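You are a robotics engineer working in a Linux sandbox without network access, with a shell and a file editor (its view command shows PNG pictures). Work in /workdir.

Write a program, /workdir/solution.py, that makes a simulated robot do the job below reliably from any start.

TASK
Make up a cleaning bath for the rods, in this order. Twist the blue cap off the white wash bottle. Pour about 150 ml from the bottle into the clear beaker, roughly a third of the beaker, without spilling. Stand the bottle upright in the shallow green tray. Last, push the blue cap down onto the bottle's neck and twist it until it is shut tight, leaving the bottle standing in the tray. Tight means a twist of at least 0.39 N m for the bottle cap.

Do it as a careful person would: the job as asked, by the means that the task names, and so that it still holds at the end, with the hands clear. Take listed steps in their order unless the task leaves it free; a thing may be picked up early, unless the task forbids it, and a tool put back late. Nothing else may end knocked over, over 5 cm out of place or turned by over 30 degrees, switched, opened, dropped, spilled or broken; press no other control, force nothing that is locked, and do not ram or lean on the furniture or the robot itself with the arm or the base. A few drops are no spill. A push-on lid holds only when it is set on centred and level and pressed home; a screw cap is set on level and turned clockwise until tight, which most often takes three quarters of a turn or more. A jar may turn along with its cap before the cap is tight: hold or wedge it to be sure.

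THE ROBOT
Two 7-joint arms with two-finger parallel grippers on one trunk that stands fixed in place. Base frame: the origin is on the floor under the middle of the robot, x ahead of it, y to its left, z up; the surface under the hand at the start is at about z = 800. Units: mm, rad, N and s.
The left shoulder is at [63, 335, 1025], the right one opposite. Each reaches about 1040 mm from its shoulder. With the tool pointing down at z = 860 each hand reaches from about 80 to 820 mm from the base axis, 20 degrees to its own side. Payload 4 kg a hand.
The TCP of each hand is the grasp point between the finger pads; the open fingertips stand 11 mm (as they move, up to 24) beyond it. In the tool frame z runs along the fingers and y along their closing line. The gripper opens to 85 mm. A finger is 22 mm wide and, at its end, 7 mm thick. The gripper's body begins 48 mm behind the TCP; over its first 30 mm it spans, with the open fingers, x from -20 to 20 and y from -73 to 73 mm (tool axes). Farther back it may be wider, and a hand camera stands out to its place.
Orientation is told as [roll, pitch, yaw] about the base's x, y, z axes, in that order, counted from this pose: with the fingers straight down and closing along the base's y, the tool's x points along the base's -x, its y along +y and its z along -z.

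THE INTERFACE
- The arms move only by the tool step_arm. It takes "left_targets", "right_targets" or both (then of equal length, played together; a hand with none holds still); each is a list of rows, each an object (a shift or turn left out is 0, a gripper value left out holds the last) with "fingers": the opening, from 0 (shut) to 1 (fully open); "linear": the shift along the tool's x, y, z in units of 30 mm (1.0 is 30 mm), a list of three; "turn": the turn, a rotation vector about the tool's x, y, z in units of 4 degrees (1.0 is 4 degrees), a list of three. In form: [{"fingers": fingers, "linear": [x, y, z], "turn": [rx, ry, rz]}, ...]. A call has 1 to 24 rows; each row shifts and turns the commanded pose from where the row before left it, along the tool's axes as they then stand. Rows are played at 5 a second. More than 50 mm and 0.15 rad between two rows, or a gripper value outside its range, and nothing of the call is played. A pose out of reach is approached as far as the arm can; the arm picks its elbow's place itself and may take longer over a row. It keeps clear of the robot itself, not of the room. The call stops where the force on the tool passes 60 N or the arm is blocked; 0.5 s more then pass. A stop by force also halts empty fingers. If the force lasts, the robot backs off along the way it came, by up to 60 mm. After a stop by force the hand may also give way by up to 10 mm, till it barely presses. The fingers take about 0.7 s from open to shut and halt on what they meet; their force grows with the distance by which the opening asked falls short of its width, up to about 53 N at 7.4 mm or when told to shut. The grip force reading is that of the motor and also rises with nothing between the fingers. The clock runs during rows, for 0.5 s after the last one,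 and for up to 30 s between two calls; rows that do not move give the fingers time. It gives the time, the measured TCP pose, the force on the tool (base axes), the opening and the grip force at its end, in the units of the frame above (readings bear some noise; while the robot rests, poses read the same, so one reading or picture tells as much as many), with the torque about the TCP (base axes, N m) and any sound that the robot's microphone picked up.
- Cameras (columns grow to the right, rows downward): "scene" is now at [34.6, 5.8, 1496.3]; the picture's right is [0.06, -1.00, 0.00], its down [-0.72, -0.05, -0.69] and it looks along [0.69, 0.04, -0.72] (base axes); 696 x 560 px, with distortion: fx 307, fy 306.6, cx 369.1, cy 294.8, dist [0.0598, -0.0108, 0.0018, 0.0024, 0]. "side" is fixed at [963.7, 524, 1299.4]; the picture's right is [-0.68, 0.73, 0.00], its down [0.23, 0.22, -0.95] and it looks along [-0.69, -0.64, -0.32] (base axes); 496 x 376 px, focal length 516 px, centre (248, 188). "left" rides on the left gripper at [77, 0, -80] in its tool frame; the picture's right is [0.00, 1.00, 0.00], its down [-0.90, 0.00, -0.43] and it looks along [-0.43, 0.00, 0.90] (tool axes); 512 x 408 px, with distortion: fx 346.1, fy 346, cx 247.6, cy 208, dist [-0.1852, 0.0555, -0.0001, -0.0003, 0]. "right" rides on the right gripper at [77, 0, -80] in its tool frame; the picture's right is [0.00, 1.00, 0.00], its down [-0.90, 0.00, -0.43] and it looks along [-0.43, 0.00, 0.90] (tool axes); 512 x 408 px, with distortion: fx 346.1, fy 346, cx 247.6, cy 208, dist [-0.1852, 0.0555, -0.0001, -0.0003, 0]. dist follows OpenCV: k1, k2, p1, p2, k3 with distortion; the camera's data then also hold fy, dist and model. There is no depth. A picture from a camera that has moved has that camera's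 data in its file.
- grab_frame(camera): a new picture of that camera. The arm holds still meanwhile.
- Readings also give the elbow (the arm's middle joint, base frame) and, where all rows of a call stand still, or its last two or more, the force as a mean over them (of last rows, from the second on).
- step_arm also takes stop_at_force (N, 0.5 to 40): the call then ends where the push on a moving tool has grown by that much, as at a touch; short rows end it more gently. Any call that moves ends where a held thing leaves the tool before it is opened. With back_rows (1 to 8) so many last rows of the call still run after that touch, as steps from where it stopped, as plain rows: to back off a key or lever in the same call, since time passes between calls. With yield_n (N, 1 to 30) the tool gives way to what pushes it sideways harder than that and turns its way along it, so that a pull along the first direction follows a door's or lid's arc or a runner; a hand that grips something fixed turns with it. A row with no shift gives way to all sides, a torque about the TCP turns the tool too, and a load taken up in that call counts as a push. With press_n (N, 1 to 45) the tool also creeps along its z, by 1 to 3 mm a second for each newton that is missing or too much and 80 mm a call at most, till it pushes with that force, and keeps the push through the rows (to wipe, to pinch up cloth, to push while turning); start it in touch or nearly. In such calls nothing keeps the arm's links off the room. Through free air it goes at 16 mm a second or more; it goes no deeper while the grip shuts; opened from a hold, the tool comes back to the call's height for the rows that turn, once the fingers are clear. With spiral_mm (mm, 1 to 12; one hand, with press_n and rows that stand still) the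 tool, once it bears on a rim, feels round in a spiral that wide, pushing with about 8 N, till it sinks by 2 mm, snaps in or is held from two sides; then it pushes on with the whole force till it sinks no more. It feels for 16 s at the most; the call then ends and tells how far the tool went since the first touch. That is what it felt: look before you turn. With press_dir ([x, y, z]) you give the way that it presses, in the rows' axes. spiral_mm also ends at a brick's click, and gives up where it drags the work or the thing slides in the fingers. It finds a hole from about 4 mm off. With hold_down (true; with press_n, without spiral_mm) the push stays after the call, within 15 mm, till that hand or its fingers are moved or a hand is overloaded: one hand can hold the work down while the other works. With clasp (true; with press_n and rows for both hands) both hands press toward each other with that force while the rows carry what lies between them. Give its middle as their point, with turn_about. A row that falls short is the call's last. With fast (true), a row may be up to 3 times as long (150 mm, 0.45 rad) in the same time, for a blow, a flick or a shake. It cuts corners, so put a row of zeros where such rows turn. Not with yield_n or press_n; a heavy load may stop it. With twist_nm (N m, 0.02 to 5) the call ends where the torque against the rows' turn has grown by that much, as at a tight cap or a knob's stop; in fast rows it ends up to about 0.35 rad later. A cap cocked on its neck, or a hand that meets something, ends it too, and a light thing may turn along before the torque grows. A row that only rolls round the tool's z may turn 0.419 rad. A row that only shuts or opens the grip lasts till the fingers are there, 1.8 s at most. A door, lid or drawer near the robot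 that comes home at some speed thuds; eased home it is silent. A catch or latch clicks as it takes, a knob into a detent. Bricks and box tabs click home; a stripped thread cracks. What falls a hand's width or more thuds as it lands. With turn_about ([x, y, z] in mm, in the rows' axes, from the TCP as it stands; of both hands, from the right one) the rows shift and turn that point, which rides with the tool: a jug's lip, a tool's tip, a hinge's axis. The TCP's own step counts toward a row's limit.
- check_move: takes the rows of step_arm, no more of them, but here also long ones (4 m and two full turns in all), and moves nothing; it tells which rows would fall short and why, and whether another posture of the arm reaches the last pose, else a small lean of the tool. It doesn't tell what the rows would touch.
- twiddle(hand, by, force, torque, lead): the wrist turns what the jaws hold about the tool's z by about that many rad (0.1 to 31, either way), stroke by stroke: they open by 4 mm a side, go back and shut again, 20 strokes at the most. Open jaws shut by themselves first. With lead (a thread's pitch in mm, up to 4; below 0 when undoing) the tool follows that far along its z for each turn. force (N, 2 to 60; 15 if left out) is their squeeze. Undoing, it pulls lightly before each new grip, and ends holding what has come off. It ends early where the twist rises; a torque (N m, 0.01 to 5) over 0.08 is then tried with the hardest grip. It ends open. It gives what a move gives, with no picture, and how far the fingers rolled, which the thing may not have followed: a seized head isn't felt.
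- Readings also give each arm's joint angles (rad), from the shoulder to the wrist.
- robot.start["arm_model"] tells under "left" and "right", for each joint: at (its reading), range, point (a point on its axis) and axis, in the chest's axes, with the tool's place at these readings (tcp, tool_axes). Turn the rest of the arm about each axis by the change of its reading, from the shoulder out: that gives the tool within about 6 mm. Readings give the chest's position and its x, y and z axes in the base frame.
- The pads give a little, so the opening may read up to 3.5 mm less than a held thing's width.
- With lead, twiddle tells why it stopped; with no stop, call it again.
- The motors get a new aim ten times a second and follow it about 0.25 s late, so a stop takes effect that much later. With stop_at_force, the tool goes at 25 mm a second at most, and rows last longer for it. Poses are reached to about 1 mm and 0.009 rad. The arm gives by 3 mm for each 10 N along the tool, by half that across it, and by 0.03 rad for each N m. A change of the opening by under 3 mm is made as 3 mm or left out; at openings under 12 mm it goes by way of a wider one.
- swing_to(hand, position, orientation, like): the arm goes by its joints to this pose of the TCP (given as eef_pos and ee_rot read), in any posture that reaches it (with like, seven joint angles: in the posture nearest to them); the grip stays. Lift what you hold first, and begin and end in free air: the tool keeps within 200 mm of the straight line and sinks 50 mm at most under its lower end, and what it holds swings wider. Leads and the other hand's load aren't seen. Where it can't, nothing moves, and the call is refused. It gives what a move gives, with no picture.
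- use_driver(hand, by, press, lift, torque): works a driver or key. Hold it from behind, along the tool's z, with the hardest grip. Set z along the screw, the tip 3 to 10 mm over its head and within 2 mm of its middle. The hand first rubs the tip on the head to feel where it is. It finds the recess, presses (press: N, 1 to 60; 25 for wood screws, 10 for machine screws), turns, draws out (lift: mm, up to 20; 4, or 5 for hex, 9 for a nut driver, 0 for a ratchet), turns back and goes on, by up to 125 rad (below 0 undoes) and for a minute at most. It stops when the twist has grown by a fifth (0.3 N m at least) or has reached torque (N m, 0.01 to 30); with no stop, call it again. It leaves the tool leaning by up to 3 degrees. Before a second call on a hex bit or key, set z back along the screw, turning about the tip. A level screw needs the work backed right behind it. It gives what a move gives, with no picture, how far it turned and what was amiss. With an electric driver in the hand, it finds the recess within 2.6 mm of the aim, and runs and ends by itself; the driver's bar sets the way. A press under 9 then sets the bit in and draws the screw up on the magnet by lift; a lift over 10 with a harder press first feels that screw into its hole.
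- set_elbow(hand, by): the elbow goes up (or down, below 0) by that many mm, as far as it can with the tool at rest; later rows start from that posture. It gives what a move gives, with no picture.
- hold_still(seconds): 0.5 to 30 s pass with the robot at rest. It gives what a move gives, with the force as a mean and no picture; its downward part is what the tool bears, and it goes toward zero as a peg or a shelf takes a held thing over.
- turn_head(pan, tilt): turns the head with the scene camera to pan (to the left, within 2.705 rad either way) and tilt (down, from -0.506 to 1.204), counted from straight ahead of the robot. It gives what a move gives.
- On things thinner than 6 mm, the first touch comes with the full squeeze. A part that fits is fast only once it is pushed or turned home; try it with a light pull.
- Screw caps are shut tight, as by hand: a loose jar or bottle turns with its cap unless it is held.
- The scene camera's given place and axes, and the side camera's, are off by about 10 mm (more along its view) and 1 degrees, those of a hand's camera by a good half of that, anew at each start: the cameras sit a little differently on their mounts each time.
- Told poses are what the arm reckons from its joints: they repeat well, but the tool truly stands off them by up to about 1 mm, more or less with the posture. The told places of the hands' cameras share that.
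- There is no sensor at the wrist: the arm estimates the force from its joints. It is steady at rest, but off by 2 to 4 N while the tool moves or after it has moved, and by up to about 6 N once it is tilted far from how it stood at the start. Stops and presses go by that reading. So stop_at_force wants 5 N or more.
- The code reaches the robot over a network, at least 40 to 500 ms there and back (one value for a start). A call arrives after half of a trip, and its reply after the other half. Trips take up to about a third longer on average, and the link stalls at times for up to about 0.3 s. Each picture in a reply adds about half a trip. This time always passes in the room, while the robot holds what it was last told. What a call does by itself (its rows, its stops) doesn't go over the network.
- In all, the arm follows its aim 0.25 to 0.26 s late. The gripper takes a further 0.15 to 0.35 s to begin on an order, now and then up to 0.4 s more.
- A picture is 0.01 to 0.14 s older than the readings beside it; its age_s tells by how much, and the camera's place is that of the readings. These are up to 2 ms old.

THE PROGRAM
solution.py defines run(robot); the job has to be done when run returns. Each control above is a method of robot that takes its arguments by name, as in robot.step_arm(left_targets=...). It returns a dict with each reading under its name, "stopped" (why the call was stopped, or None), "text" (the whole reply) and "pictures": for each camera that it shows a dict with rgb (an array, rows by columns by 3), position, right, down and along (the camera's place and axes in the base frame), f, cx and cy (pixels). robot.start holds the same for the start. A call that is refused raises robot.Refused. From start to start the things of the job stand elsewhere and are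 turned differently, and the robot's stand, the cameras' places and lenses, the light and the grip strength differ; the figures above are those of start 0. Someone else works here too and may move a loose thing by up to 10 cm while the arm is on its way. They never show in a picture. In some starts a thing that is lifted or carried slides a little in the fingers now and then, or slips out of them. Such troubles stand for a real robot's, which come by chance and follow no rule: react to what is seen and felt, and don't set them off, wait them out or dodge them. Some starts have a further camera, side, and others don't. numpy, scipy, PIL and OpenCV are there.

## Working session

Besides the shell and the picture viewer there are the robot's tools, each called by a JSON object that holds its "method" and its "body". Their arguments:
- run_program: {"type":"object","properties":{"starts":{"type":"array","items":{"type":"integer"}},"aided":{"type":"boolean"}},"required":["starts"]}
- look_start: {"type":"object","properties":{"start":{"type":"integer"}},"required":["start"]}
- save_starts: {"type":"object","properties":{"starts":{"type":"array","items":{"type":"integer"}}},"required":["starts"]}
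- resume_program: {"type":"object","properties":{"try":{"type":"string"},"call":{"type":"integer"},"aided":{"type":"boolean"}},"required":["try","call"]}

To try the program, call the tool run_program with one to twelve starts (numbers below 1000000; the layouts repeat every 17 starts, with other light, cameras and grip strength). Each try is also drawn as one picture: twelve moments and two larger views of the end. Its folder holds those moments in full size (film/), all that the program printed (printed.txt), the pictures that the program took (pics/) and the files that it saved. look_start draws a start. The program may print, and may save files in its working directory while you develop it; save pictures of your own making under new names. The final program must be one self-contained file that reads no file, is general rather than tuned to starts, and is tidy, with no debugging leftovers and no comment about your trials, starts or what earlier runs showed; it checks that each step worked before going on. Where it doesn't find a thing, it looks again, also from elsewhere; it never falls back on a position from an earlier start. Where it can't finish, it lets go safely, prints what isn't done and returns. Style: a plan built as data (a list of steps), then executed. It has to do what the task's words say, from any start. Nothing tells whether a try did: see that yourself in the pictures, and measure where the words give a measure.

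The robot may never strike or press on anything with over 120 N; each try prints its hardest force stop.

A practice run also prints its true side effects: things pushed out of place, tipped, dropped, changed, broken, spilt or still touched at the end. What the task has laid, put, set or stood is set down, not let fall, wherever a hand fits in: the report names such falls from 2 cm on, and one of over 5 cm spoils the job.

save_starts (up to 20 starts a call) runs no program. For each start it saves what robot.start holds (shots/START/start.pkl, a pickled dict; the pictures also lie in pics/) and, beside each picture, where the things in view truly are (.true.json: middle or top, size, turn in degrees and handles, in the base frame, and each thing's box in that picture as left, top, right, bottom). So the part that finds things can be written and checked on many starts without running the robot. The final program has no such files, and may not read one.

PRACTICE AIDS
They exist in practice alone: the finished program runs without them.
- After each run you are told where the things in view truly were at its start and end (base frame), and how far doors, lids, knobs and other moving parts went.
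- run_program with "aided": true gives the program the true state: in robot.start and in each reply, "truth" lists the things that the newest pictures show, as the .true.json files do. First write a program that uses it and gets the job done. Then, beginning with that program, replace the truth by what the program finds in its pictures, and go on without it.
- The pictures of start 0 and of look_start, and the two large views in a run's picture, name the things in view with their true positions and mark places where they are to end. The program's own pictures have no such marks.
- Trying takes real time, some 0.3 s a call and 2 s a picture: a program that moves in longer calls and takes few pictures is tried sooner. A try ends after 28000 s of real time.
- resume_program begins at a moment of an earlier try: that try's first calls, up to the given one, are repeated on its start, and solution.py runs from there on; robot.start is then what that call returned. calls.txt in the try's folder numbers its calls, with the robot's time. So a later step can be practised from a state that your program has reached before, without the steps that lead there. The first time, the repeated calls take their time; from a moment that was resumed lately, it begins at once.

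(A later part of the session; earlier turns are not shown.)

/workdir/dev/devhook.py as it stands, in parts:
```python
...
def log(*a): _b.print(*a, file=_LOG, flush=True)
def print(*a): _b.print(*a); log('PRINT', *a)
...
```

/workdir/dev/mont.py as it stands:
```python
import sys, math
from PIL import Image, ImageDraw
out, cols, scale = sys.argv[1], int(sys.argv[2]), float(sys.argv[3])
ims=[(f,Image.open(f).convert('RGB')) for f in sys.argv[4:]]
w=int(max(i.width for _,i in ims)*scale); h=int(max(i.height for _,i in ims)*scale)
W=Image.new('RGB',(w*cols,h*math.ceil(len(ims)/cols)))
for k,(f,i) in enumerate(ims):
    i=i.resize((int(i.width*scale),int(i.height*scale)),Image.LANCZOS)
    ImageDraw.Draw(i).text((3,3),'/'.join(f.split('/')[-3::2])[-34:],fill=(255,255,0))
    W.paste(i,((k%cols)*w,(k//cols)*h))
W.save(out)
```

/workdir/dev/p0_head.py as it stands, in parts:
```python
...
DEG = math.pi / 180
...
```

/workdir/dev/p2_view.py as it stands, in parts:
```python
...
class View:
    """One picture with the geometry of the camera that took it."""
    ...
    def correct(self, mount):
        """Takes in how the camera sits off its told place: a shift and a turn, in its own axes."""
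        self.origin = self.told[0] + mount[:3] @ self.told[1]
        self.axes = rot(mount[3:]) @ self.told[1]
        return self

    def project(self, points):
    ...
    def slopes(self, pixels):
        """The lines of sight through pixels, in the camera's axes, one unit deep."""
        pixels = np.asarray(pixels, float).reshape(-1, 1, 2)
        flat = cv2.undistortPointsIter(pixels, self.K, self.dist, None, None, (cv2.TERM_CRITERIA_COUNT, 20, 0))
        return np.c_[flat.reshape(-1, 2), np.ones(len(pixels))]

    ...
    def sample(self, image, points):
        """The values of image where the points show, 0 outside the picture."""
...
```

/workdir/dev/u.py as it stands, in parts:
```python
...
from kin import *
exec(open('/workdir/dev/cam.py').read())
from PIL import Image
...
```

View /workdir/pics/m.png

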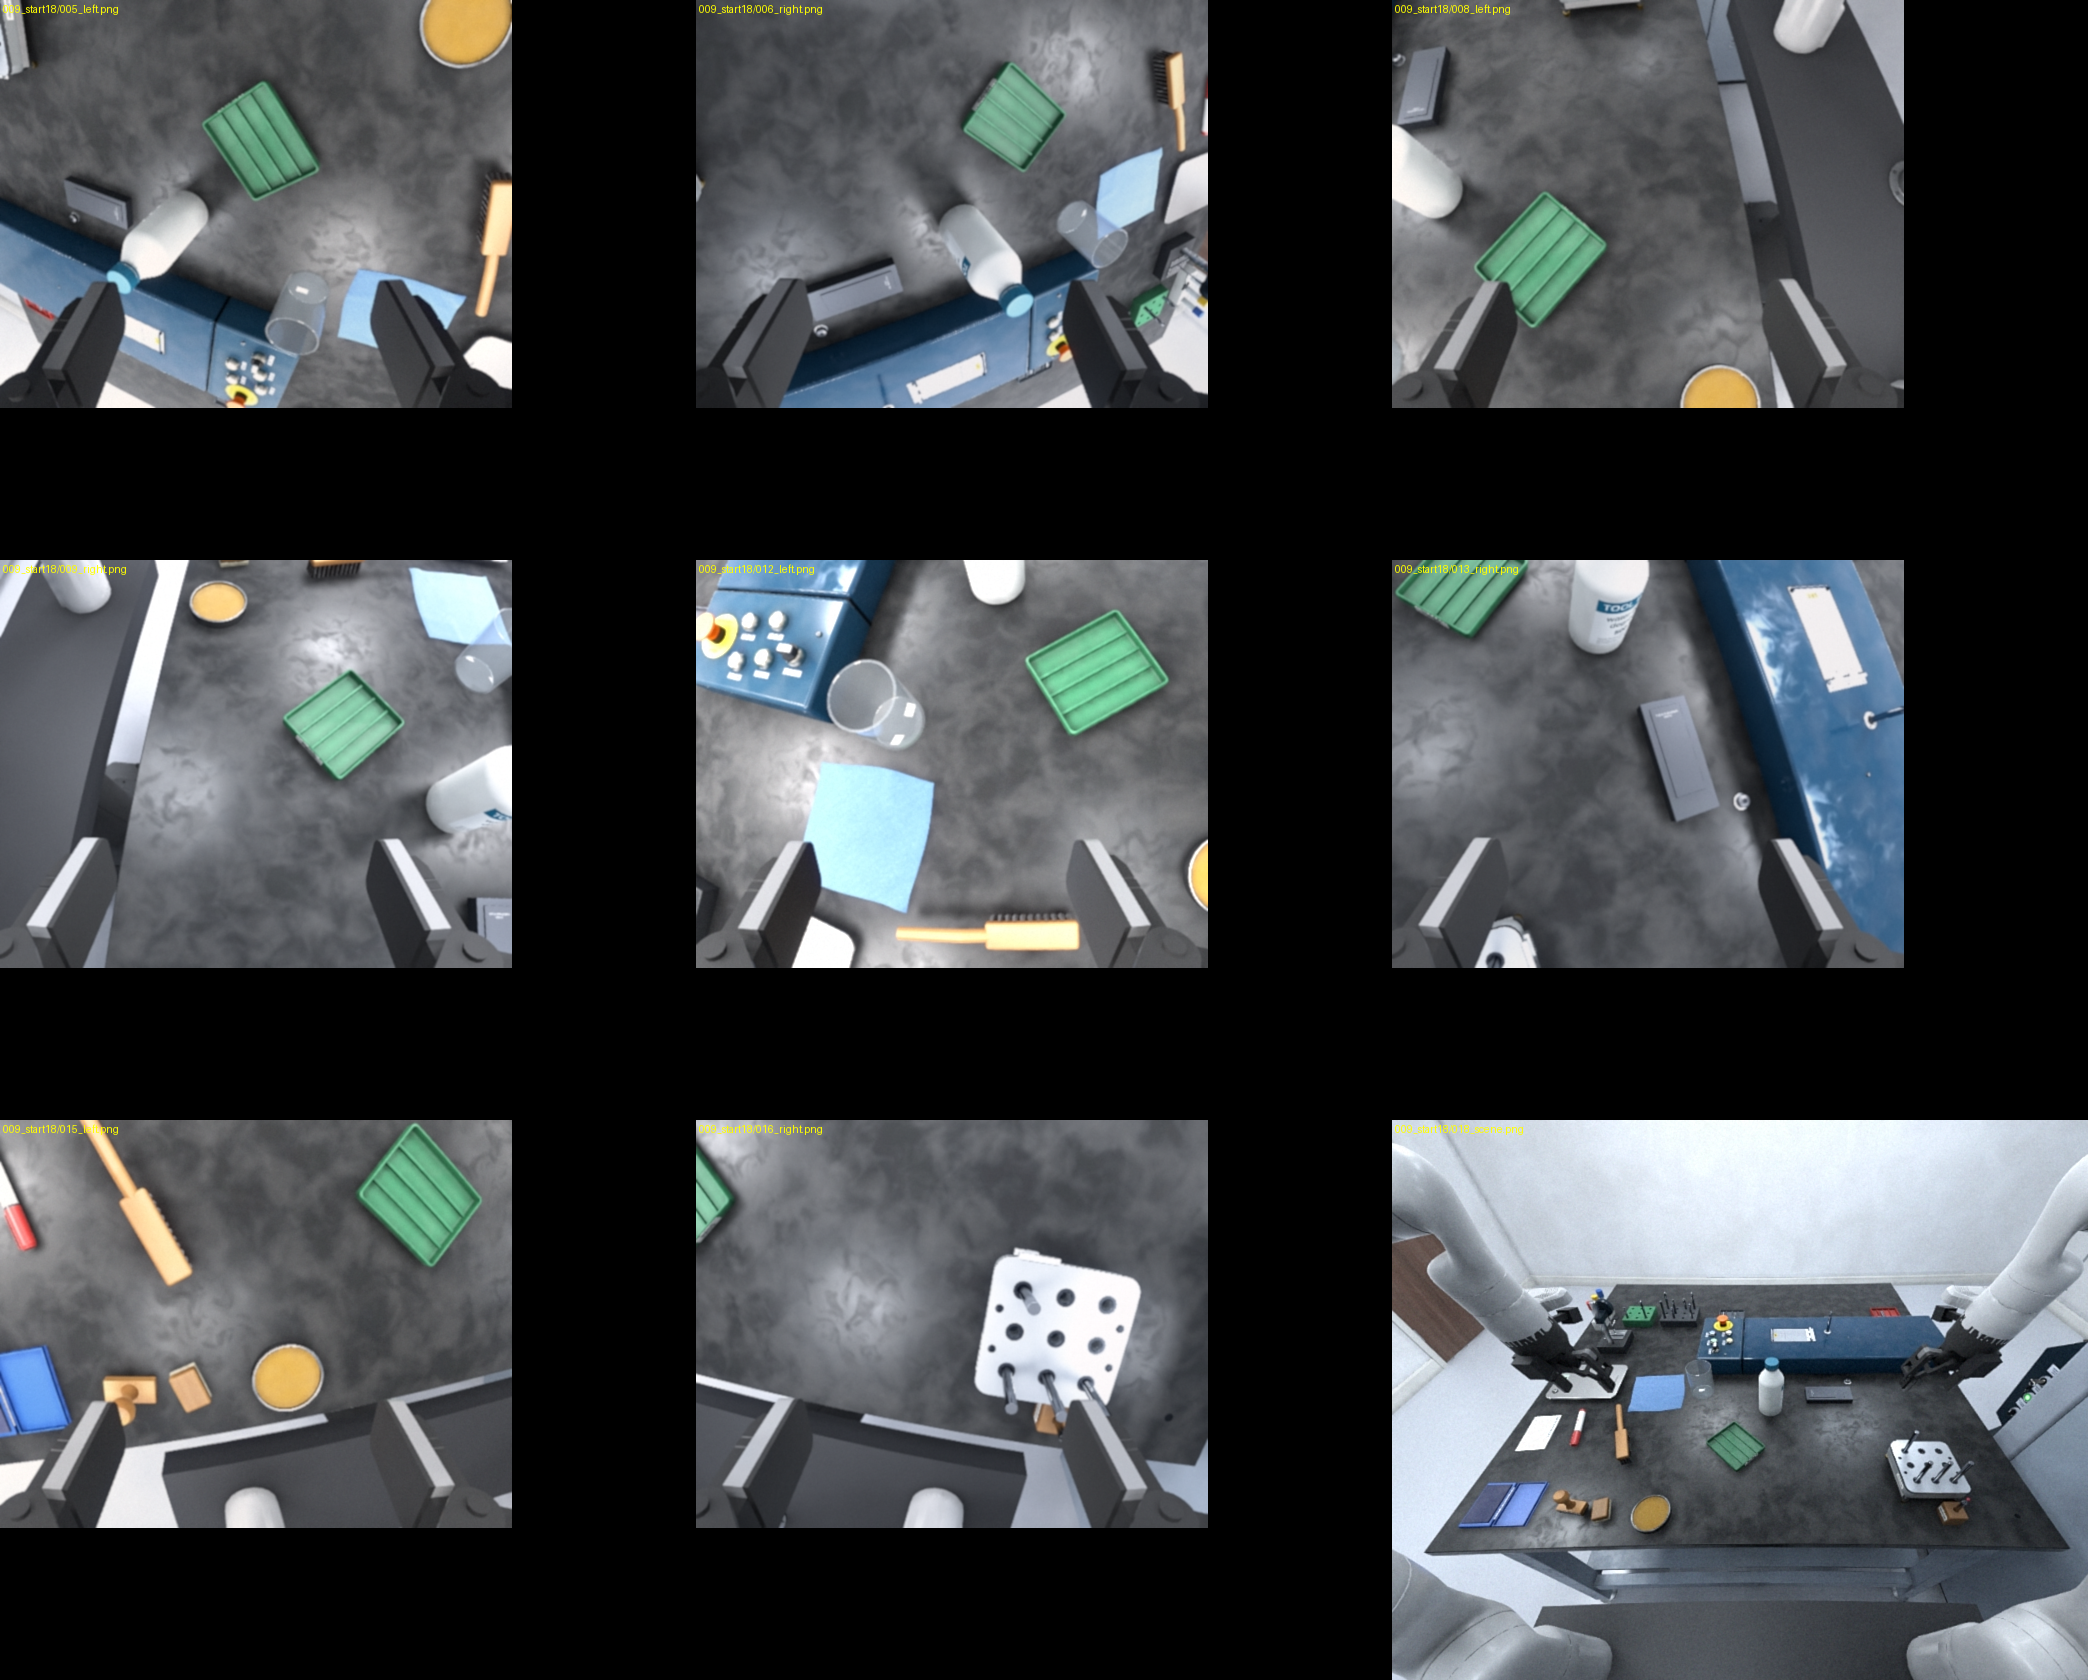

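```bash
cd /workdir; cat tab.py; python3 tab.py; python3 dev/mont.py pics/m.png 4 0.72 $(for i in 0 2 3 4 5 6 7 8 9 10 11 12 13 14 15 16; do echo shots/$i/pics/000_scene.png; done)
```

```text
import pickle, json, glob, sys
for s in sorted(int(p.split('/')[1]) for p in glob.glob('shots/*')):
    d=pickle.load(open(f'shots/{s}/start.pkl','rb'))
    T={}
    for f in glob.glob(f'shots/{s}/pics/*.true.json'):
        for t in json.load(open(f))['things']:
            if 'centre' in t: T[t['name']]=t
    print(s, list(d['pictures']), d['left_eef_pos'], d['right_eef_pos'], d['chest position'], d['head pan, tilt'])
    for n in ['tool wash bottle','bottle cap','cleaning beaker','green rod tray']:
        t=T.get(n)
        print('    ',n, t and (t['centre'],t['size'],t['yaw'],t['foot_top_z']))
    print('     others', [(n[:10],t['centre'][:2],t['foot_top_z'][1]) for n,t in T.items() if n not in ['tool wash bottle','bottle cap','cleaning beaker','green rod tray']])
0 ['scene', 'right', 'left', 'side'] [349.3, 140.4, 1168.5] [407.8, -213.0, 1168.6] [-0.2, -0.1, 1024.7] [0.065, 0.806]
     tool wash bottle ([663.0, 4.0, 894.0], [74.0, 74.0, 188.0], 134.0, [800.0, 988.0])
     bottle cap ([663.0, 4.0, 983.0], [38.0, 38.0, 16.0], 134.0, [975.0, 991.0])
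     cleaning beaker ([425.0, 145.0, 855.0], [80.0, 78.0, 110.0], -22.0, [800.0, 910.0])
     green rod tray ([423.0, -112.0, 808.0], [135.0, 112.0, 16.0], -90.0, [800.0, 816.0])
     others [('carbide ro', [335.0, -460.0], 944.0), ('oil felt t', [316.0, 180.0], 816.0), ('aluminium ', [382.0, -418.0], 865.0), ('felt oilin', [326.0, 300.0], 824.0), ('ruby tippe', [275.0, -450.0], 896.0), ('master pin', [275.0, -450.0], 840.0), ('bench brus', [517.0, 397.0], 845.0)]
1 ['scene', 'right', 'left', 'side'] [414.4, 200.4, 1121.7] [348.8, -140.9, 1200.2] [-0.1, 0.0, 1024.5] [0.159, 0.682]
     tool wash bottle ([681.0, -38.0, 894.0], [74.0, 74.0, 188.0], 34.0, [800.0, 988.0])
     bottle cap ([681.0, -38.0, 983.0], [38.0, 38.0, 16.0], 34.0, [975.0, 991.0])
     cleaning beaker ([756.0, 189.0, 855.0], [80.0, 78.0, 110.0], 93.0, [800.0, 910.0])
     green rod tray ([529.0, 67.0, 808.0], [135.0, 112.0, 16.0], 44.0, [800.0, 816.0])
     others [('oil felt t', [330.0, 258.0], 816.0), ('felt oilin', [340.0, 378.0], 824.0), ('bench brus', [567.0, 397.0], 845.0), ('carbide ro', [385.0, -460.0], 944.0), ('rubber sta', [350.0, 450.0], 878.0)]
2 ['scene', 'right', 'left', 'side'] [341.8, 157.2, 1193.3] [431.3, -159.8, 1120.8] [0.1, -0.0, 1024.8] [0.323, 0.979]
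     tool wash bottle ([641.0, -10.0, 894.0], [74.0, 74.0, 188.0], -81.0, [800.0, 988.0])
     bottle cap ([641.0, -10.0, 983.0], [38.0, 38.0, 16.0], -81.0, [975.0, 991.0])
     cleaning beaker ([487.0, 89.0, 855.0], [80.0, 78.0, 110.0], 111.0, [800.0, 910.0])
     green rod tray ([287.0, -102.0, 808.0], [135.0, 112.0, 16.0], -79.0, [800.0, 816.0])
     others [('carbide ro', [335.0, -460.0], 944.0), ('aluminium ', [382.0, -418.0], 865.0), ('felt oilin', [290.0, 202.0], 824.0), ('oil felt t', [280.0, 82.0], 816.0), ('steel sett', [682.0, -232.0], 822.0), ('ruby tippe', [275.0, -450.0], 896.0), ('master pin', [275.0, -450.0], 840.0)]
3 ['scene', 'right', 'left', 'side'] [349.6, 140.3, 1177.6] [397.9, -230.5, 1120.9] [-0.1, 0.1, 1024.9] [-0.021, 0.824]
     tool wash bottle ([788.0, -75.0, 894.0], [74.0, 74.0, 188.0], -36.0, [800.0, 988.0])
     bottle cap ([788.0, -75.0, 983.0], [38.0, 38.0, 16.0], -36.0, [975.0, 991.0])
     cleaning beaker ([656.0, 110.0, 855.0], [80.0, 78.0, 110.0], -143.0, [800.0, 910.0])
     green rod tray ([562.0, -111.0, 808.0], [135.0, 112.0, 16.0], 113.0, [800.0, 816.0])
     others [('carbide ro', [385.0, -460.0], 944.0), ('aluminium ', [432.0, -418.0], 865.0), ('ruby tippe', [325.0, -450.0], 896.0), ('oil felt t', [376.0, 180.0], 816.0), ('master pin', [325.0, -450.0], 840.0), ('felt oilin', [386.0, 300.0], 824.0)]
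4 ['scene', 'right', 'left', 'side'] [359.0, 112.2, 1167.8] [318.6, -200.0, 1226.3] [0.2, 0.0, 1024.8] [0.105, 0.881]
     tool wash bottle ([648.0, -81.0, 894.0], [74.0, 74.0, 188.0], 159.0, [800.0, 988.0])
     bottle cap ([648.0, -81.0, 983.0], [38.0, 38.0, 16.0], 159.0, [975.0, 991.0])
     cleaning beaker ([546.0, 144.0, 855.0], [80.0, 78.0, 110.0], -66.0, [800.0, 910.0])
     green rod tray ([298.0, -152.0, 808.0], [135.0, 112.0, 16.0], -157.0, [800.0, 816.0])
     others [('felt oilin', [290.0, 145.0], 824.0), ('carbide ro', [335.0, -460.0], 944.0), ('oil felt t', [280.0, 25.0], 816.0), ('aluminium ', [382.0, -418.0], 865.0)]
5 ['scene', 'right', 'left', 'side'] [372.7, 49.9, 1186.9] [379.5, -259.3, 1182.5] [0.2, -0.1, 1024.8] [-0.075, 0.93]
     tool wash bottle ([526.0, -188.0, 894.0], [74.0, 74.0, 188.0], 95.0, [800.0, 988.0])
     bottle cap ([526.0, -188.0, 983.0], [38.0, 38.0, 16.0], 95.0, [975.0, 991.0])
     cleaning beaker ([585.0, 73.0, 855.0], [80.0, 78.0, 110.0], 16.0, [800.0, 910.0])
     green rod tray ([392.0, -172.0, 808.0], [135.0, 112.0, 16.0], -109.0, [800.0, 816.0])
     others [('carbide ro', [335.0, -460.0], 944.0), ('aluminium ', [382.0, -418.0], 865.0), ('felt oilin', [290.0, 128.0], 824.0), ('oil felt t', [280.0, 8.0], 816.0), ('ruby tippe', [275.0, -450.0], 896.0), ('master pin', [275.0, -450.0], 840.0)]
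6 ['scene', 'right', 'left', 'side'] [361.9, 101.8, 1200.6] [384.4, -252.3, 1175.4] [0.0, 0.0, 1024.8] [-0.199, 0.962]
     tool wash bottle ([527.0, -92.0, 894.0], [74.0, 74.0, 188.0], 88.0, [800.0, 988.0])
     bottle cap ([527.0, -92.0, 983.0], [38.0, 38.0, 16.0], 88.0, [975.0, 991.0])
     cleaning beaker ([403.0, 30.0, 855.0], [80.0, 78.0, 110.0], 76.0, [800.0, 910.0])
     green rod tray ([351.0, -143.0, 808.0], [135.0, 112.0, 16.0], -37.0, [800.0, 816.0])
     others [('carbide ro', [285.0, -460.0], 944.0), ('aluminium ', [332.0, -418.0], 865.0), ('ruby tippe', [225.0, -450.0], 896.0), ('oil felt t', [230.0, 81.0], 816.0), ('felt oilin', [240.0, 201.0], 824.0), ('master pin', [225.0, -450.0], 840.0), ('steel sett', [632.0, -232.0], 822.0)]
7 ['scene', 'right', 'left', 'side'] [373.9, 42.5, 1242.7] [313.5, -336.6, 1213.4] [0.0, -0.2, 1024.9] [-0.007, 0.934]
     tool wash bottle ([559.0, -232.0, 894.0], [74.0, 74.0, 188.0], 133.0, [800.0, 988.0])
     bottle cap ([559.0, -232.0, 983.0], [38.0, 38.0, 16.0], 133.0, [975.0, 991.0])
     cleaning beaker ([594.0, -85.0, 855.0], [80.0, 78.0, 110.0], -115.0, [800.0, 910.0])
     green rod tray None
     others [('carbide ro', [385.0, -510.0], 944.0), ('ruby tippe', [325.0, -500.0], 896.0), ('aluminium ', [432.0, -469.0], 865.0), ('master pin', [325.0, -500.0], 840.0), ('felt oilin', [340.0, 98.0], 824.0), ('oil felt t', [330.0, -22.0], 816.0)]
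8 ['scene', 'right', 'left', 'side'] [337.3, 166.7, 1172.7] [361.3, -107.9, 1199.1] [-0.0, -0.0, 1025.0] [0.15, 0.895]
     tool wash bottle ([475.0, 4.0, 894.0], [74.0, 74.0, 188.0], -8.0, [800.0, 988.0])
     bottle cap ([475.0, 4.0, 983.0], [38.0, 38.0, 16.0], -8.0, [975.0, 991.0])
     cleaning beaker ([644.0, 136.0, 855.0], [80.0, 78.0, 110.0], -61.0, [800.0, 910.0])
     green rod tray ([468.0, 153.0, 808.0], [135.0, 112.0, 16.0], 93.0, [800.0, 816.0])
     others [('carbide ro', [335.0, -410.0], 944.0), ('oil felt t', [280.0, 299.0], 816.0), ('aluminium ', [382.0, -368.0], 865.0), ('felt oilin', [290.0, 419.0], 824.0)]
9 ['scene', 'right', 'left', 'side'] [297.2, 230.8, 1232.2] [364.7, -93.1, 1206.6] [-0.0, -0.1, 1024.7] [0.368, 0.956]
     tool wash bottle ([546.0, 66.0, 894.0], [74.0, 74.0, 188.0], -145.0, [800.0, 988.0])
     bottle cap ([546.0, 66.0, 983.0], [38.0, 38.0, 16.0], -145.0, [975.0, 991.0])
     cleaning beaker ([655.0, 184.0, 855.0], [80.0, 78.0, 110.0], -105.0, [800.0, 910.0])
     green rod tray ([294.0, 73.0, 808.0], [135.0, 112.0, 16.0], -147.0, [800.0, 816.0])
     others [('carbide ro', [419.0, -376.0], 944.0), ('oil felt t', [280.0, 239.0], 816.0), ('felt oilin', [290.0, 359.0], 824.0)]
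10 ['scene', 'right', 'left', 'side'] [370.3, 65.2, 1192.0] [366.1, -277.5, 1152.5] [-0.1, -0.1, 1024.9] [-0.248, 0.834]
     tool wash bottle ([572.0, -85.0, 894.0], [74.0, 74.0, 188.0], -139.0, [800.0, 988.0])
     bottle cap ([572.0, -85.0, 983.0], [38.0, 38.0, 16.0], -139.0, [975.0, 991.0])
     cleaning beaker ([309.0, 6.0, 855.0], [80.0, 78.0, 110.0], 93.0, [800.0, 910.0])
     green rod tray ([369.0, -181.0, 808.0], [135.0, 112.0, 16.0], 64.0, [800.0, 816.0])
     others [('carbide ro', [335.0, -460.0], 944.0), ('aluminium ', [382.0, -418.0], 865.0), ('ruby tippe', [275.0, -450.0], 896.0), ('master pin', [275.0, -450.0], 840.0), ('oil felt t', [280.0, 131.0], 816.0), ('felt oilin', [290.0, 251.0], 824.0)]
11 ['scene', 'right', 'left', 'side'] [437.4, 141.2, 1120.9] [334.3, -172.9, 1182.5] [-0.1, -0.1, 1024.9] [-0.251, 0.791]
     tool wash bottle ([601.0, 1.0, 894.0], [74.0, 74.0, 188.0], 66.0, [800.0, 988.0])
     bottle cap ([601.0, 1.0, 983.0], [38.0, 38.0, 16.0], 66.0, [975.0, 991.0])
     cleaning beaker ([738.0, 41.0, 855.0], [80.0, 78.0, 110.0], -74.0, [800.0, 910.0])
     green rod tray ([559.0, -173.0, 808.0], [135.0, 112.0, 16.0], -73.0, [800.0, 816.0])
     others [('oil felt t', [516.0, 180.0], 816.0), ('carbide ro', [385.0, -460.0], 944.0), ('felt oilin', [526.0, 300.0], 824.0), ('bench brus', [567.0, 397.0], 845.0), ('aluminium ', [432.0, -419.0], 865.0), ('rubber sta', [350.0, 450.0], 878.0), ('ruby tippe', [325.0, -450.0], 896.0)]
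12 ['scene', 'right', 'left', 'side'] [365.6, 89.3, 1184.9] [313.2, -208.8, 1230.7] [0.0, -0.2, 1024.9] [0.124, 0.876]
     tool wash bottle ([629.0, -154.0, 894.0], [74.0, 74.0, 188.0], 175.0, [800.0, 988.0])
     bottle cap ([629.0, -154.0, 983.0], [38.0, 38.0, 16.0], 175.0, [975.0, 991.0])
     cleaning beaker ([685.0, 138.0, 855.0], [80.0, 78.0, 110.0], -93.0, [800.0, 910.0])
     green rod tray ([342.0, -149.0, 808.0], [135.0, 112.0, 16.0], -172.0, [800.0, 816.0])
     others [('oil felt t', [330.0, 75.0], 816.0), ('carbide ro', [385.0, -460.0], 944.0), ('felt oilin', [340.0, 195.0], 824.0)]
13 ['scene', 'right', 'left', 'side'] [369.9, 67.7, 1208.5] [379.7, -259.2, 1145.2] [0.0, 0.1, 1024.7] [-0.091, 0.852]
     tool wash bottle ([571.0, -189.0, 894.0], [74.0, 74.0, 188.0], -16.0, [800.0, 988.0])
     bottle cap ([571.0, -189.0, 983.0], [38.0, 38.0, 16.0], -16.0, [975.0, 991.0])
     cleaning beaker ([670.0, 70.0, 855.0], [80.0, 78.0, 110.0], 24.0, [800.0, 910.0])
     green rod tray ([406.0, -41.0, 808.0], [135.0, 112.0, 16.0], 100.0, [800.0, 816.0])
     others [('carbide ro', [335.0, -460.0], 944.0), ('aluminium ', [382.0, -418.0], 865.0), ('ruby tippe', [275.0, -450.0], 896.0), ('master pin', [275.0, -450.0], 840.0), ('oil felt t', [312.0, 180.0], 816.0)]
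14 ['scene', 'right', 'left', 'side'] [357.0, 117.0, 1170.8] [313.7, -207.4, 1235.2] [0.2, -0.1, 1024.8] [0.131, 1.002]
     tool wash bottle ([487.0, -134.0, 894.0], [74.0, 74.0, 188.0], -127.0, [800.0, 988.0])
     bottle cap ([487.0, -134.0, 983.0], [38.0, 38.0, 16.0], -127.0, [975.0, 991.0])
     cleaning beaker ([388.0, 190.0, 855.0], [80.0, 78.0, 110.0], -4.0, [800.0, 910.0])
     green rod tray ([324.0, -80.0, 808.0], [135.0, 112.0, 16.0], -26.0, [800.0, 816.0])
     others [('carbide ro', [335.0, -410.0], 944.0), ('oil felt t', [280.0, 126.0], 816.0), ('felt oilin', [290.0, 246.0], 824.0), ('aluminium ', [382.0, -368.0], 865.0), ('ruby tippe', [275.0, -400.0], 896.0)]
15 ['scene', 'right', 'left', 'side'] [356.4, 120.3, 1185.4] [341.1, -158.2, 1202.7] [-0.0, 0.1, 1024.7] [-0.384, 0.822]
     tool wash bottle ([559.0, 14.0, 894.0], [74.0, 74.0, 188.0], -83.0, [800.0, 988.0])
     bottle cap ([559.0, 14.0, 983.0], [38.0, 38.0, 16.0], -83.0, [975.0, 991.0])
     cleaning beaker ([675.0, 23.0, 855.0], [80.0, 78.0, 110.0], 116.0, [800.0, 910.0])
     green rod tray ([367.0, -202.0, 808.0], [135.0, 112.0, 16.0], -95.0, [800.0, 816.0])
     others [('oil felt t', [457.0, 130.0], 816.0), ('felt oilin', [467.0, 250.0], 824.0), ('carbide ro', [385.0, -468.0], 944.0)]
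16 ['scene', 'right', 'left', 'side'] [358.6, 115.0, 1162.9] [388.2, -248.2, 1170.5] [0.1, -0.1, 1024.8] [-0.168, 0.744]
     tool wash bottle ([728.0, -99.0, 894.0], [74.0, 74.0, 188.0], 175.0, [800.0, 988.0])
     bottle cap ([728.0, -99.0, 983.0], [38.0, 38.0, 16.0], 175.0, [975.0, 991.0])
     cleaning beaker ([626.0, 108.0, 855.0], [80.0, 78.0, 110.0], -48.0, [800.0, 910.0])
     green rod tray ([530.0, -162.0, 808.0], [135.0, 112.0, 16.0], -162.0, [800.0, 816.0])
     others [('carbide ro', [335.0, -510.0], 944.0), ('oil felt t', [456.0, 130.0], 816.0), ('felt oilin', [466.0, 250.0], 824.0), ('aluminium ', [382.0, -468.0], 865.0), ('bench brus', [517.0, 347.0], 845.0), ('ruby tippe', [275.0, -500.0], 896.0), ('rubber sta', [300.0, 400.0], 878.0), ('master pin', [275.0, -500.0], 840.0)]
```

View /workdir/pics/m.png

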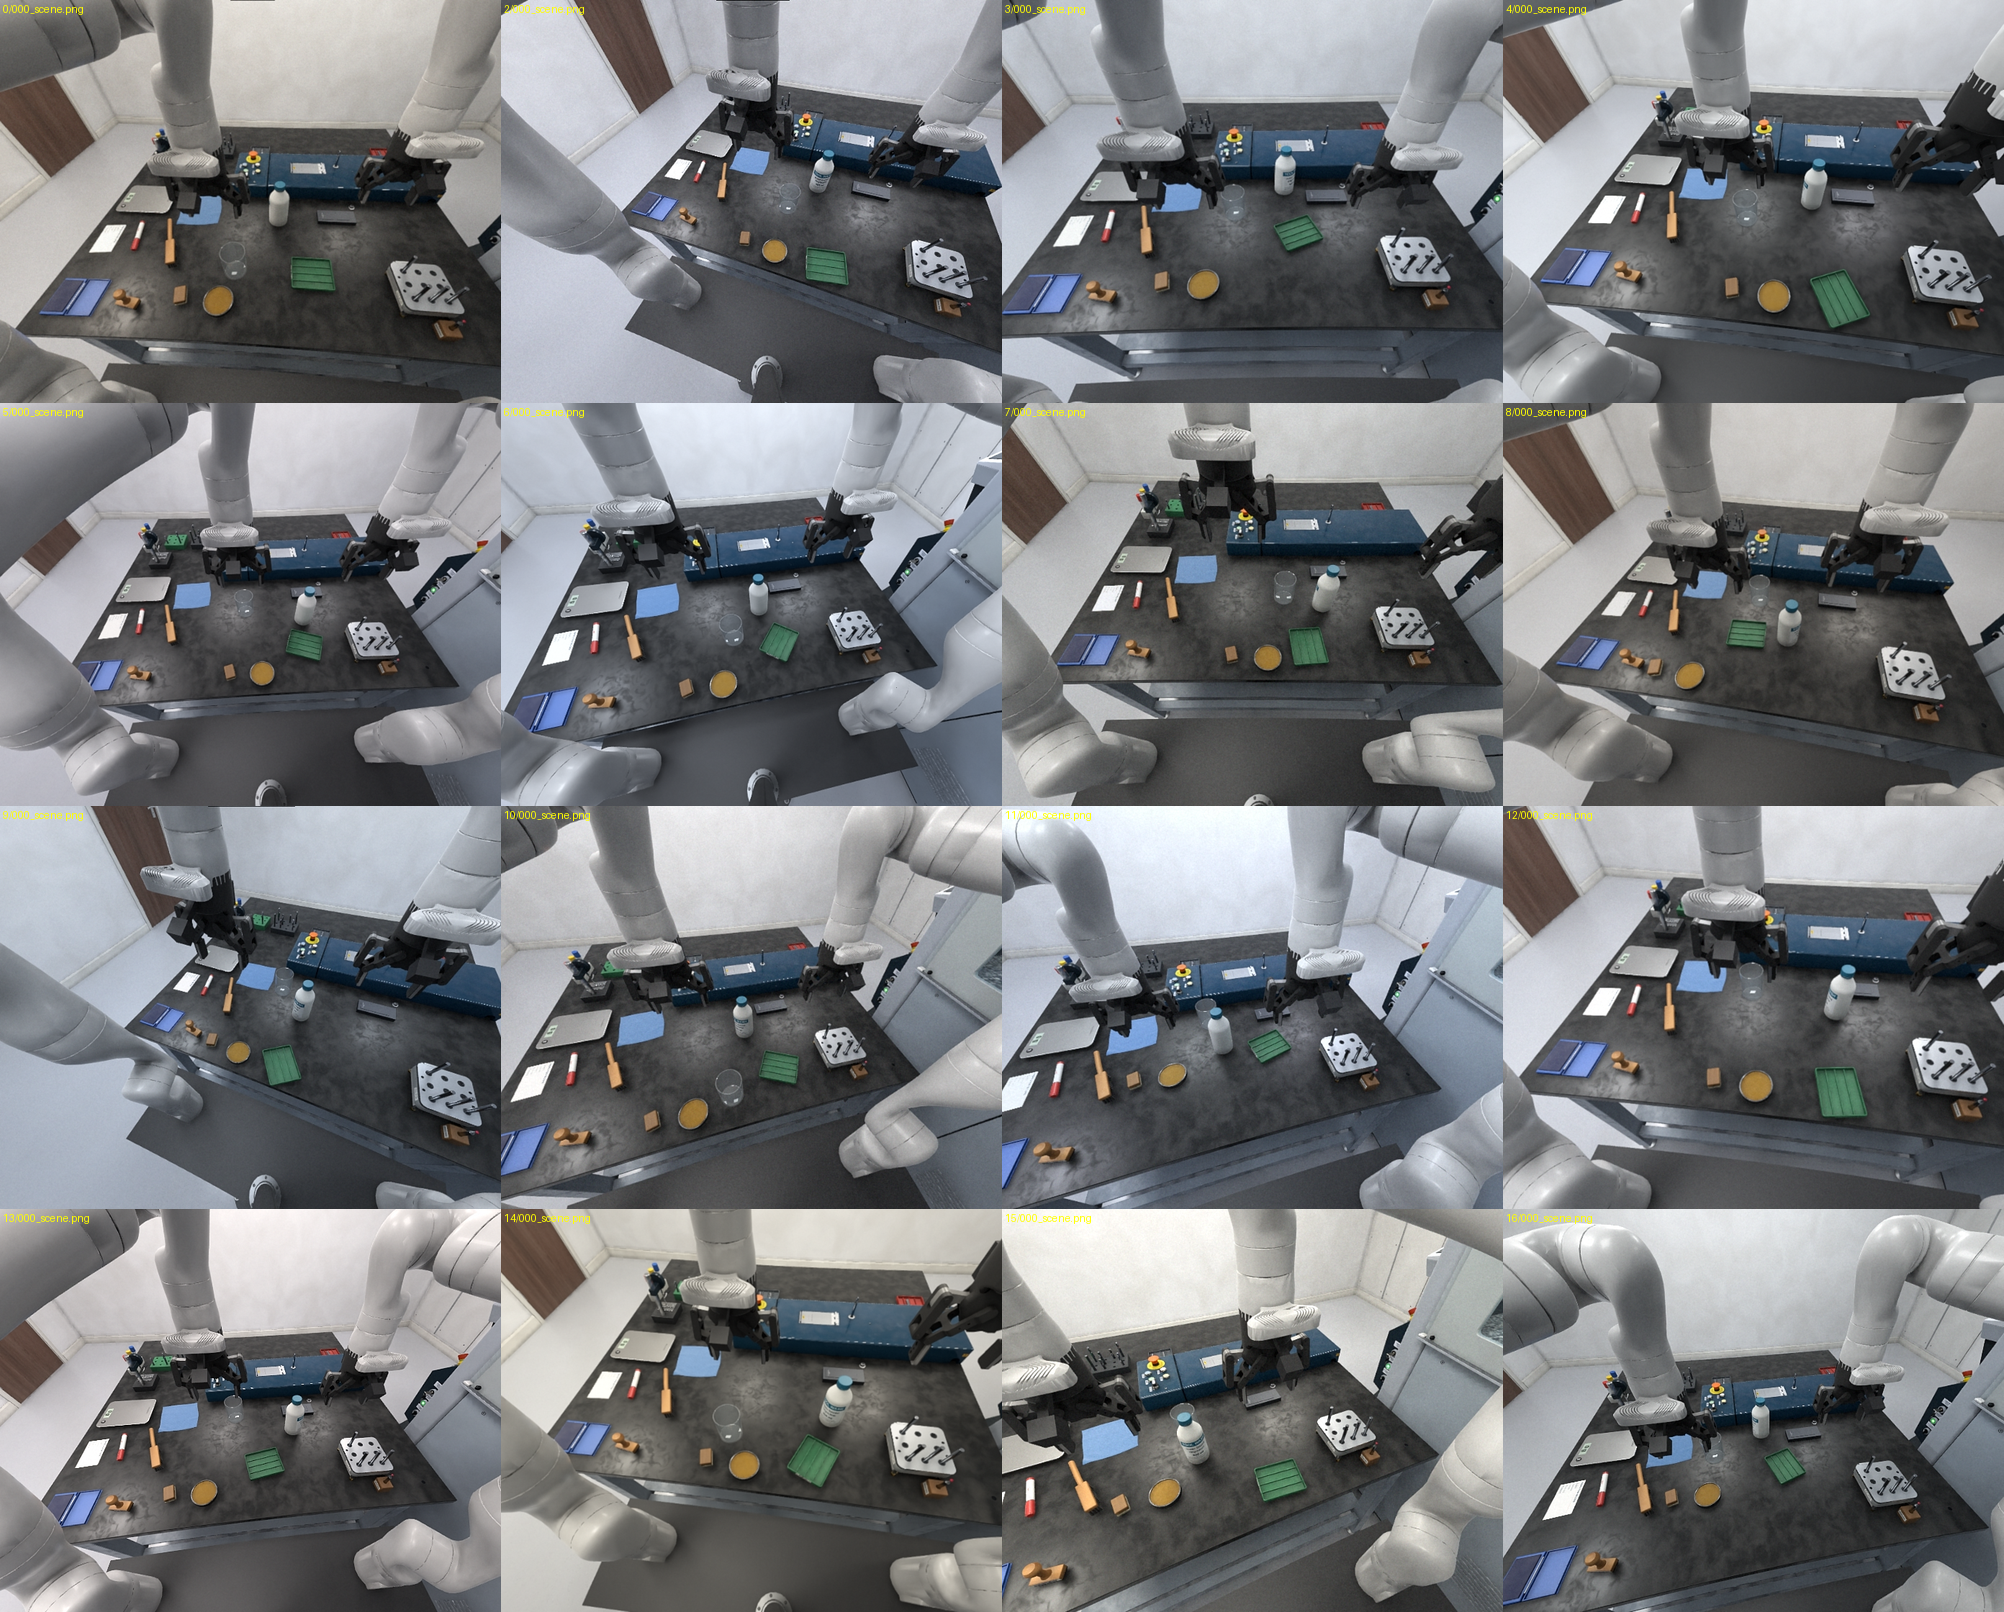

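```bash
cd /workdir/dev; cat > off.py <<'EOF'
# offline harness
import json, glob, os, sys, pickle, time, re
from PIL import Image
def parts(*names):
    for n in names: exec(compile(open('/workdir/dev/'+n).read(), n, 'exec'), globals())
parts(*sorted(os.path.basename(f) for f in glob.glob('/workdir/dev/p[0-9]_*.py')))
np.set_printoptions(precision=2, suppress=True, linewidth=200)
def load(f):
    d=json.load(open(f[:-4]+'.json')); d['rgb']=np.array(Image.open(f).convert('RGB'))
    v=View(f[:-4].split('_')[-1],d); v.file=f; return v
def views(run, start=False):
    return [load(f) for f in sorted(glob.glob(f'/workdir/runs/{run}/pics/*.png')) if start or '/000_' not in f]
def truth(layout):
    T={}
    for f in glob.glob(f'/workdir/shots/{layout%17}/pics/*.true.json'):
        for t in json.load(open(f))['things']:
            if 'centre' in t: T[t['name']]=t
    return T
def logtruth(run):
    T={}
    for l in open(f'/workdir/runs/{run}/log.txt'):
        if ' PIC ' in l:
            for k,v in json.loads(l[l.index('{'):]).items(): T.setdefault(k,np.array(v[0]))
    return T
def crop(img,x0,y0,x1,y1,s):
    return cv2.resize(img[max(0,int(y0)):int(y1),max(0,int(x0)):int(x1)],None,fx=s,fy=s,interpolation=cv2.INTER_CUBIC)
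def gray(a,lo=None,hi=None):
    a=np.nan_to_num(np.asarray(a,float)); lo=a.min() if lo is None else lo; hi=a.max() if hi is None else hi
    return np.clip((a-lo)/(hi-lo+1e-9)*255,0,255).astype(np.uint8)
def save(name,ims,cols=None):
    cols=cols or len(ims); h=max(i.shape[0] for i in ims); w=max(i.shape[1] for i in ims)
    W=np.zeros((h*math.ceil(len(ims)/cols),w*cols,3),np.uint8)
    for k,i in enumerate(ims):
        if i.ndim==2: i=np.dstack([i]*3)
        W[(k//cols)*h:(k//cols)*h+i.shape[0],(k%cols)*w:(k%cols)*w+i.shape[1]]=i
    Image.fromarray(W).save('/workdir/pics/'+name+'.png')
def mark(img,px,col=(255,0,0),s=1,off=(0,0)):
    for p in np.reshape(px,(-1,2)):
        if np.all(np.abs(p)<5000): cv2.circle(img,(int(round((p[0]-off[0]+.5)*s-.5)),int(round((p[1]-off[1]+.5)*s-.5))),1 if s>1.5 else 0,col,-1)
    return img
SURV=[f'009_start{s}' for s in (18,20,21,24,25,27,28,32)]
EOF
cat > t5.py <<'EOF'
exec(open('/workdir/dev/off.py').read())
def grid(centre, half, z, step):
    x,y=(centre[i]+np.arange(-round(half[i]/step),round(half[i]/step)+1)*step for i in range(2))
    return np.stack(np.broadcast_arrays(x[:,None],y[None],float(z)),-1)
V=views(SURV[0])
G=grid((540,0),(330,520),800,2.0)
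ims=[]
for v in V:
    g=v.tone.mean(2)
    f=v.sample(g,G)
    hp=cv2.GaussianBlur(f,(0,0),0.8)-cv2.GaussianBlur(f,(0,0),6)
    ims.append(gray(np.tanh(hp/0.04),-1,1)[::-1,::-1])
save('m',ims,3)
EOF
python3 t5.py
```

```text
(no output)
```

View /workdir/pics/m.png

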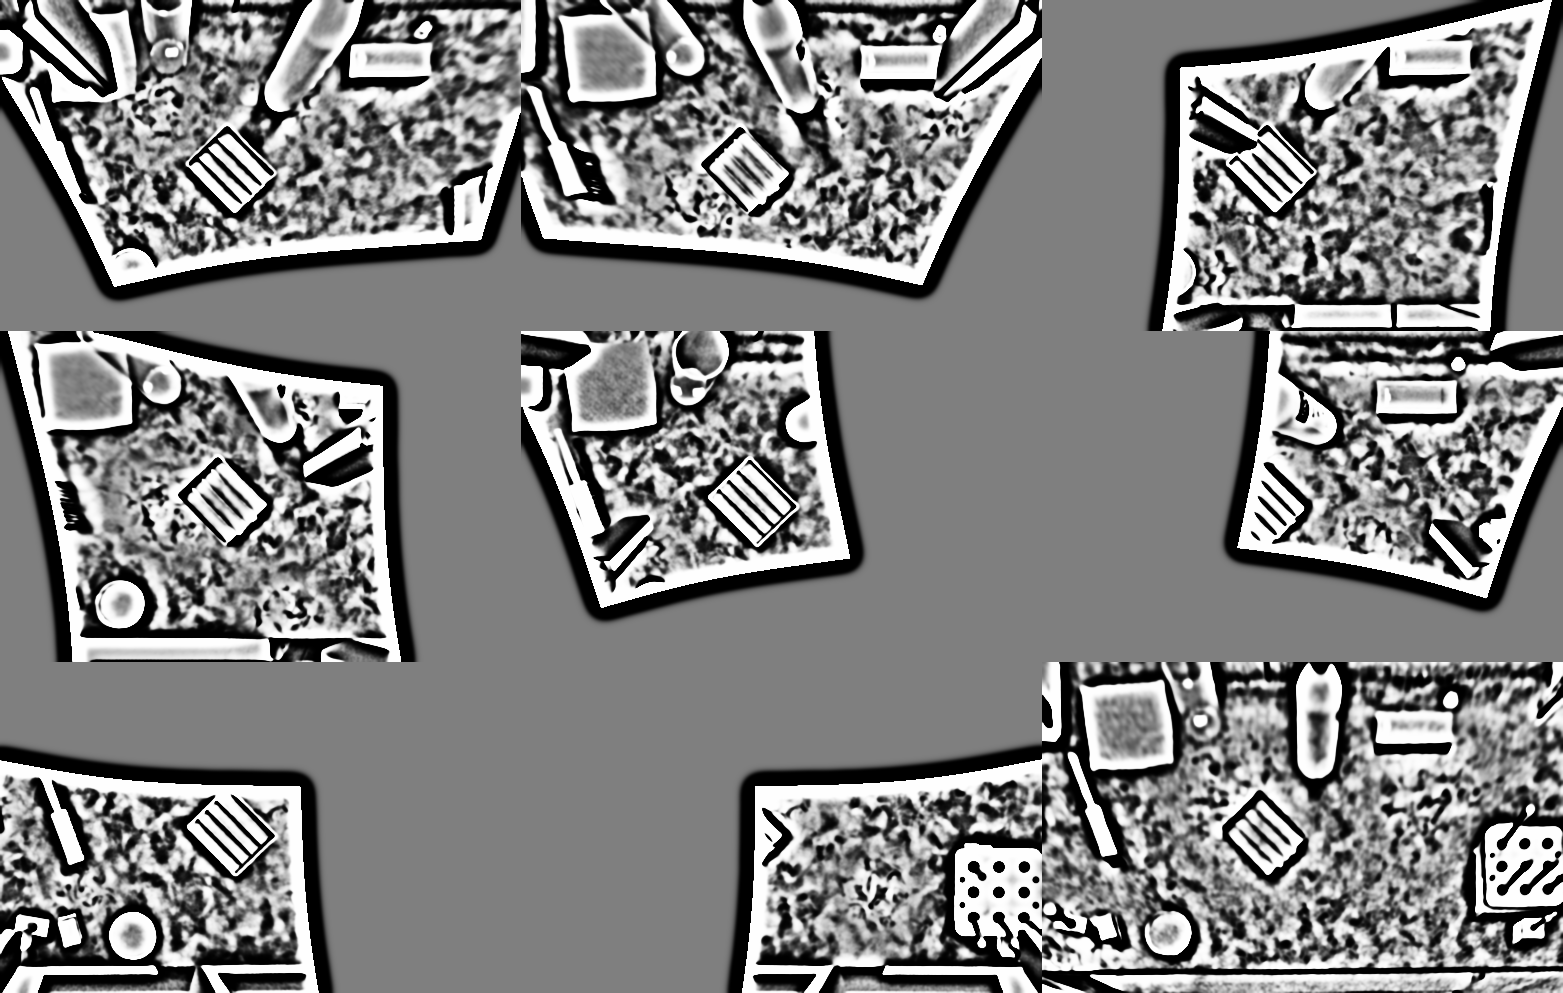

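```bash
cd /workdir/dev; cat > t5.py <<'EOF'
exec(open('/workdir/dev/off.py').read())
import itertools
def grid(centre, half, z, step):
    x,y=(centre[i]+np.arange(-round(half[i]/step),round(half[i]/step)+1)*step for i in range(2))
    return np.stack(np.broadcast_arrays(x[:,None],y[None],float(z)),-1)
def grain(view, G):
    flat=view.sample(view.tone.mean(2),G)
    fine=cv2.GaussianBlur(flat,(0,0),0.7)-cv2.GaussianBlur(flat,(0,0),4)
    calm=~ndimage.maximum_filter((np.abs(fine)>0.22)|(flat<1),7)
    return np.tanh(fine/0.06)*calm, calm
def matches(V, step=2.0, half=12, reach=12):
    G=grid((540,0),(330,520),800,step)
    gs=[grain(v,G) for v in V]
    usable=[cv2.blur(c.astype(np.float32),(2*half+1,)*2)>0.9 for g,c in gs]
    out=[]; m=half+reach
    for a,b in itertools.combinations(range(len(V)),2):
        found=[]
        for i,j in np.argwhere((usable[a]&usable[b])[m:-m:16,m:-m:16])*16+m:
            s=cv2.matchTemplate(gs[b][0][i-m:i+m+1,j-m:j+m+1],gs[a][0][i-half:i+half+1,j-half:j+half+1],cv2.TM_CCOEFF_NORMED)
            u,w=np.unravel_index(s.argmax(),s.shape)
            if s[u,w]>0.6 and 0<u<2*reach and 0<w<2*reach:
                du=0.5*(s[u+1,w]-s[u-1,w])/(2*s[u,w]-s[u+1,w]-s[u-1,w]); dw=0.5*(s[u,w+1]-s[u,w-1])/(2*s[u,w]-s[u,w+1]-s[u,w-1])
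                found.append((G[i,j],G[i,j]+step*np.array([u+du-reach,w+dw-reach,0])))
        if found:
            f=np.array(found); out.append([(V[k],V[k].slopes(V[k].project(f[:,n]))) for n,k in enumerate((a,b))])
    return out
def calibrate(V, freez=False):
    M=matches(V); names=('left','right','scene'); scale=np.array([[5.]*3+[0.01]*3]*2+[[10.]*3+[0.018]*3])
    def hit(v,sl,z):
        r=sl@v.axes; return (v.origin+r*((z-v.origin[2])/r[:,2:]))[:,:2]
    def res(x):
        m=dict(zip(names,x[:18].reshape(3,6)*scale)); z=800+(x[18]*10 if freez else 0)
        for v in V: v.correct(m[v.camera])
        return np.concatenate([((hit(*a,z)-hit(*b,z))).ravel() for a,b in M]+[x])
    r=least_squares(res,np.zeros(19),loss='soft_l1',f_scale=1.0); r=least_squares(res,r.x,loss='cauchy',f_scale=0.7); e=res(r.x)[:-19]
    return r.x[:18].reshape(3,6)*scale, r.x[18]*10, len(e)//2, np.median(np.abs(e))
if __name__=='__main__':
  for run in SURV:
    V=views(run); t=time.time()
    for fz in (True,False):
        for v in V: v.correct(np.zeros(6))
        m,z,n,e=calibrate(V,fz); print(run,fz,n,round(e,2),round(z,2),round(time.time()-t,1),*(np.r_[a[:3],a[3:]/DEG].round(1) for a in m))
EOF
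python3 t5.py
```

```text
009_start18 True 1796 0.53 0.35 1.7 [-0.5 -1.   2.9  0.3 -0.3 -0.3] [ 2.3  0.3  5.2  0.2 -0.   0.2] [ 6.3 -7.3 -6.5 -0.1 -0.3 -0.3]
009_start18 False 1796 0.54 0.0 3.1 [-0.6 -1.1  3.2  0.3 -0.3 -0.3] [2.5 0.4 5.5 0.2 0.  0.2] [ 6.2 -6.8 -6.4 -0.1 -0.3 -0.3]
009_start20 True 1696 0.56 2.1 1.7 [-0.5  4.5  4.2  0.   0.3  0.2] [-1.9  3.4 -4.5  0.1 -0.1 -0.1] [ 4.2 -4.  13.2  0.8 -0.   0.7]
009_start20 False 1696 0.84 0.0 3.5 [-1.   4.2  5.1  0.   0.2  0.2] [-0.6  2.7 -3.9  0.1  0.1 -0.1] [ 5.5 -0.7 13.5  0.6  0.1  0.7]
009_start21 True 1981 0.72 0.05 1.7 [-3.4 -3.7  3.7 -0.5  0.1  0.6] [ 8.8  0.4  4.4  0.7  0.4 -0.2] [-4.4 -7.  13.1  0.2 -0.7 -0.9]
009_start21 False 1981 0.72 0.0 3.4 [-3.4 -3.7  3.8 -0.5  0.1  0.6] [ 8.8  0.4  4.4  0.7  0.4 -0.2] [-4.4 -6.9 13.1  0.2 -0.7 -0.9]
009_start24 True 1696 0.57 -1.74 1.4 [  3.2   2.  -12.5   0.5  -0.4   0.2] [-0.   0.3  5.6  0.3  0.3  0.3] [-2.4 -2.2  5.1  0.7 -0.7  0.2]
009_start24 False 1696 0.78 0.0 3.3 [  3.5   2.3 -13.8   0.5  -0.4   0.1] [0.2 0.1 3.8 0.3 0.3 0.4] [-2.1 -4.7  3.7  0.8 -0.6  0.2]
009_start25 True 1672 0.58 0.81 1.9 [ 0.9  5.4 -2.4 -0.2  0.4 -0.1] [ 1.   0.4  2.6 -0.2 -0.5 -0.2] [12.8 -0.8 15.7 -0.2  0.5 -0.2]
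009_start25 False 1672 0.66 0.0 3.9 [ 0.4  5.2 -1.9 -0.2  0.3 -0.1] [ 1.3  0.3  3.1 -0.2 -0.5 -0.2] [13.3  0.1 16.  -0.2  0.5 -0.2]
009_start27 True 1861 0.53 -0.29 1.5 [-1.8 -2.6 -5.4 -0.1  0.1  0.2] [-4.5 -2.9  9.1  0.1 -0.3  0.1] [-2.1  7.6 29.8 -0.1  0.1  0.3]
009_start27 False 1861 0.54 0.0 3.7 [-1.7 -2.5 -5.6 -0.2  0.1  0.2] [-4.6 -2.9  8.9  0.1 -0.3  0.2] [-2.1  7.2 29.6 -0.1  0.1  0.3]
009_start28 True 1505 0.51 0.63 1.9 [ 4.1  4.   3.   0.  -0.4 -0.4] [  1.6  -5.6 -19.2   0.3   0.4  -0.1] [  3.2   2.1 -23.9  -0.3   0.3  -0.9]
009_start28 False 1505 0.55 0.0 4.1 [ 3.9  3.9  3.4  0.  -0.4 -0.4] [  1.7  -5.7 -18.7   0.3   0.4  -0.1] [  3.6   2.7 -23.8  -0.3   0.3  -0.9]
009_start32 True 1475 0.58 0.94 1.7 [ 0.1  2.1 -1.6 -0.1  0.3 -0.1] [ 2.2  0.9  1.5 -0.7  0.2  0.4] [0.3 6.6 6.7 0.7 0.2 0.8]
009_start32 False 1475 0.67 0.0 3.6 [ 0.1  2.1 -0.7 -0.1  0.2 -0.1] [ 2.1  0.5  2.1 -0.7  0.2  0.4] [0.9 8.2 6.7 0.6 0.3 0.8]
```

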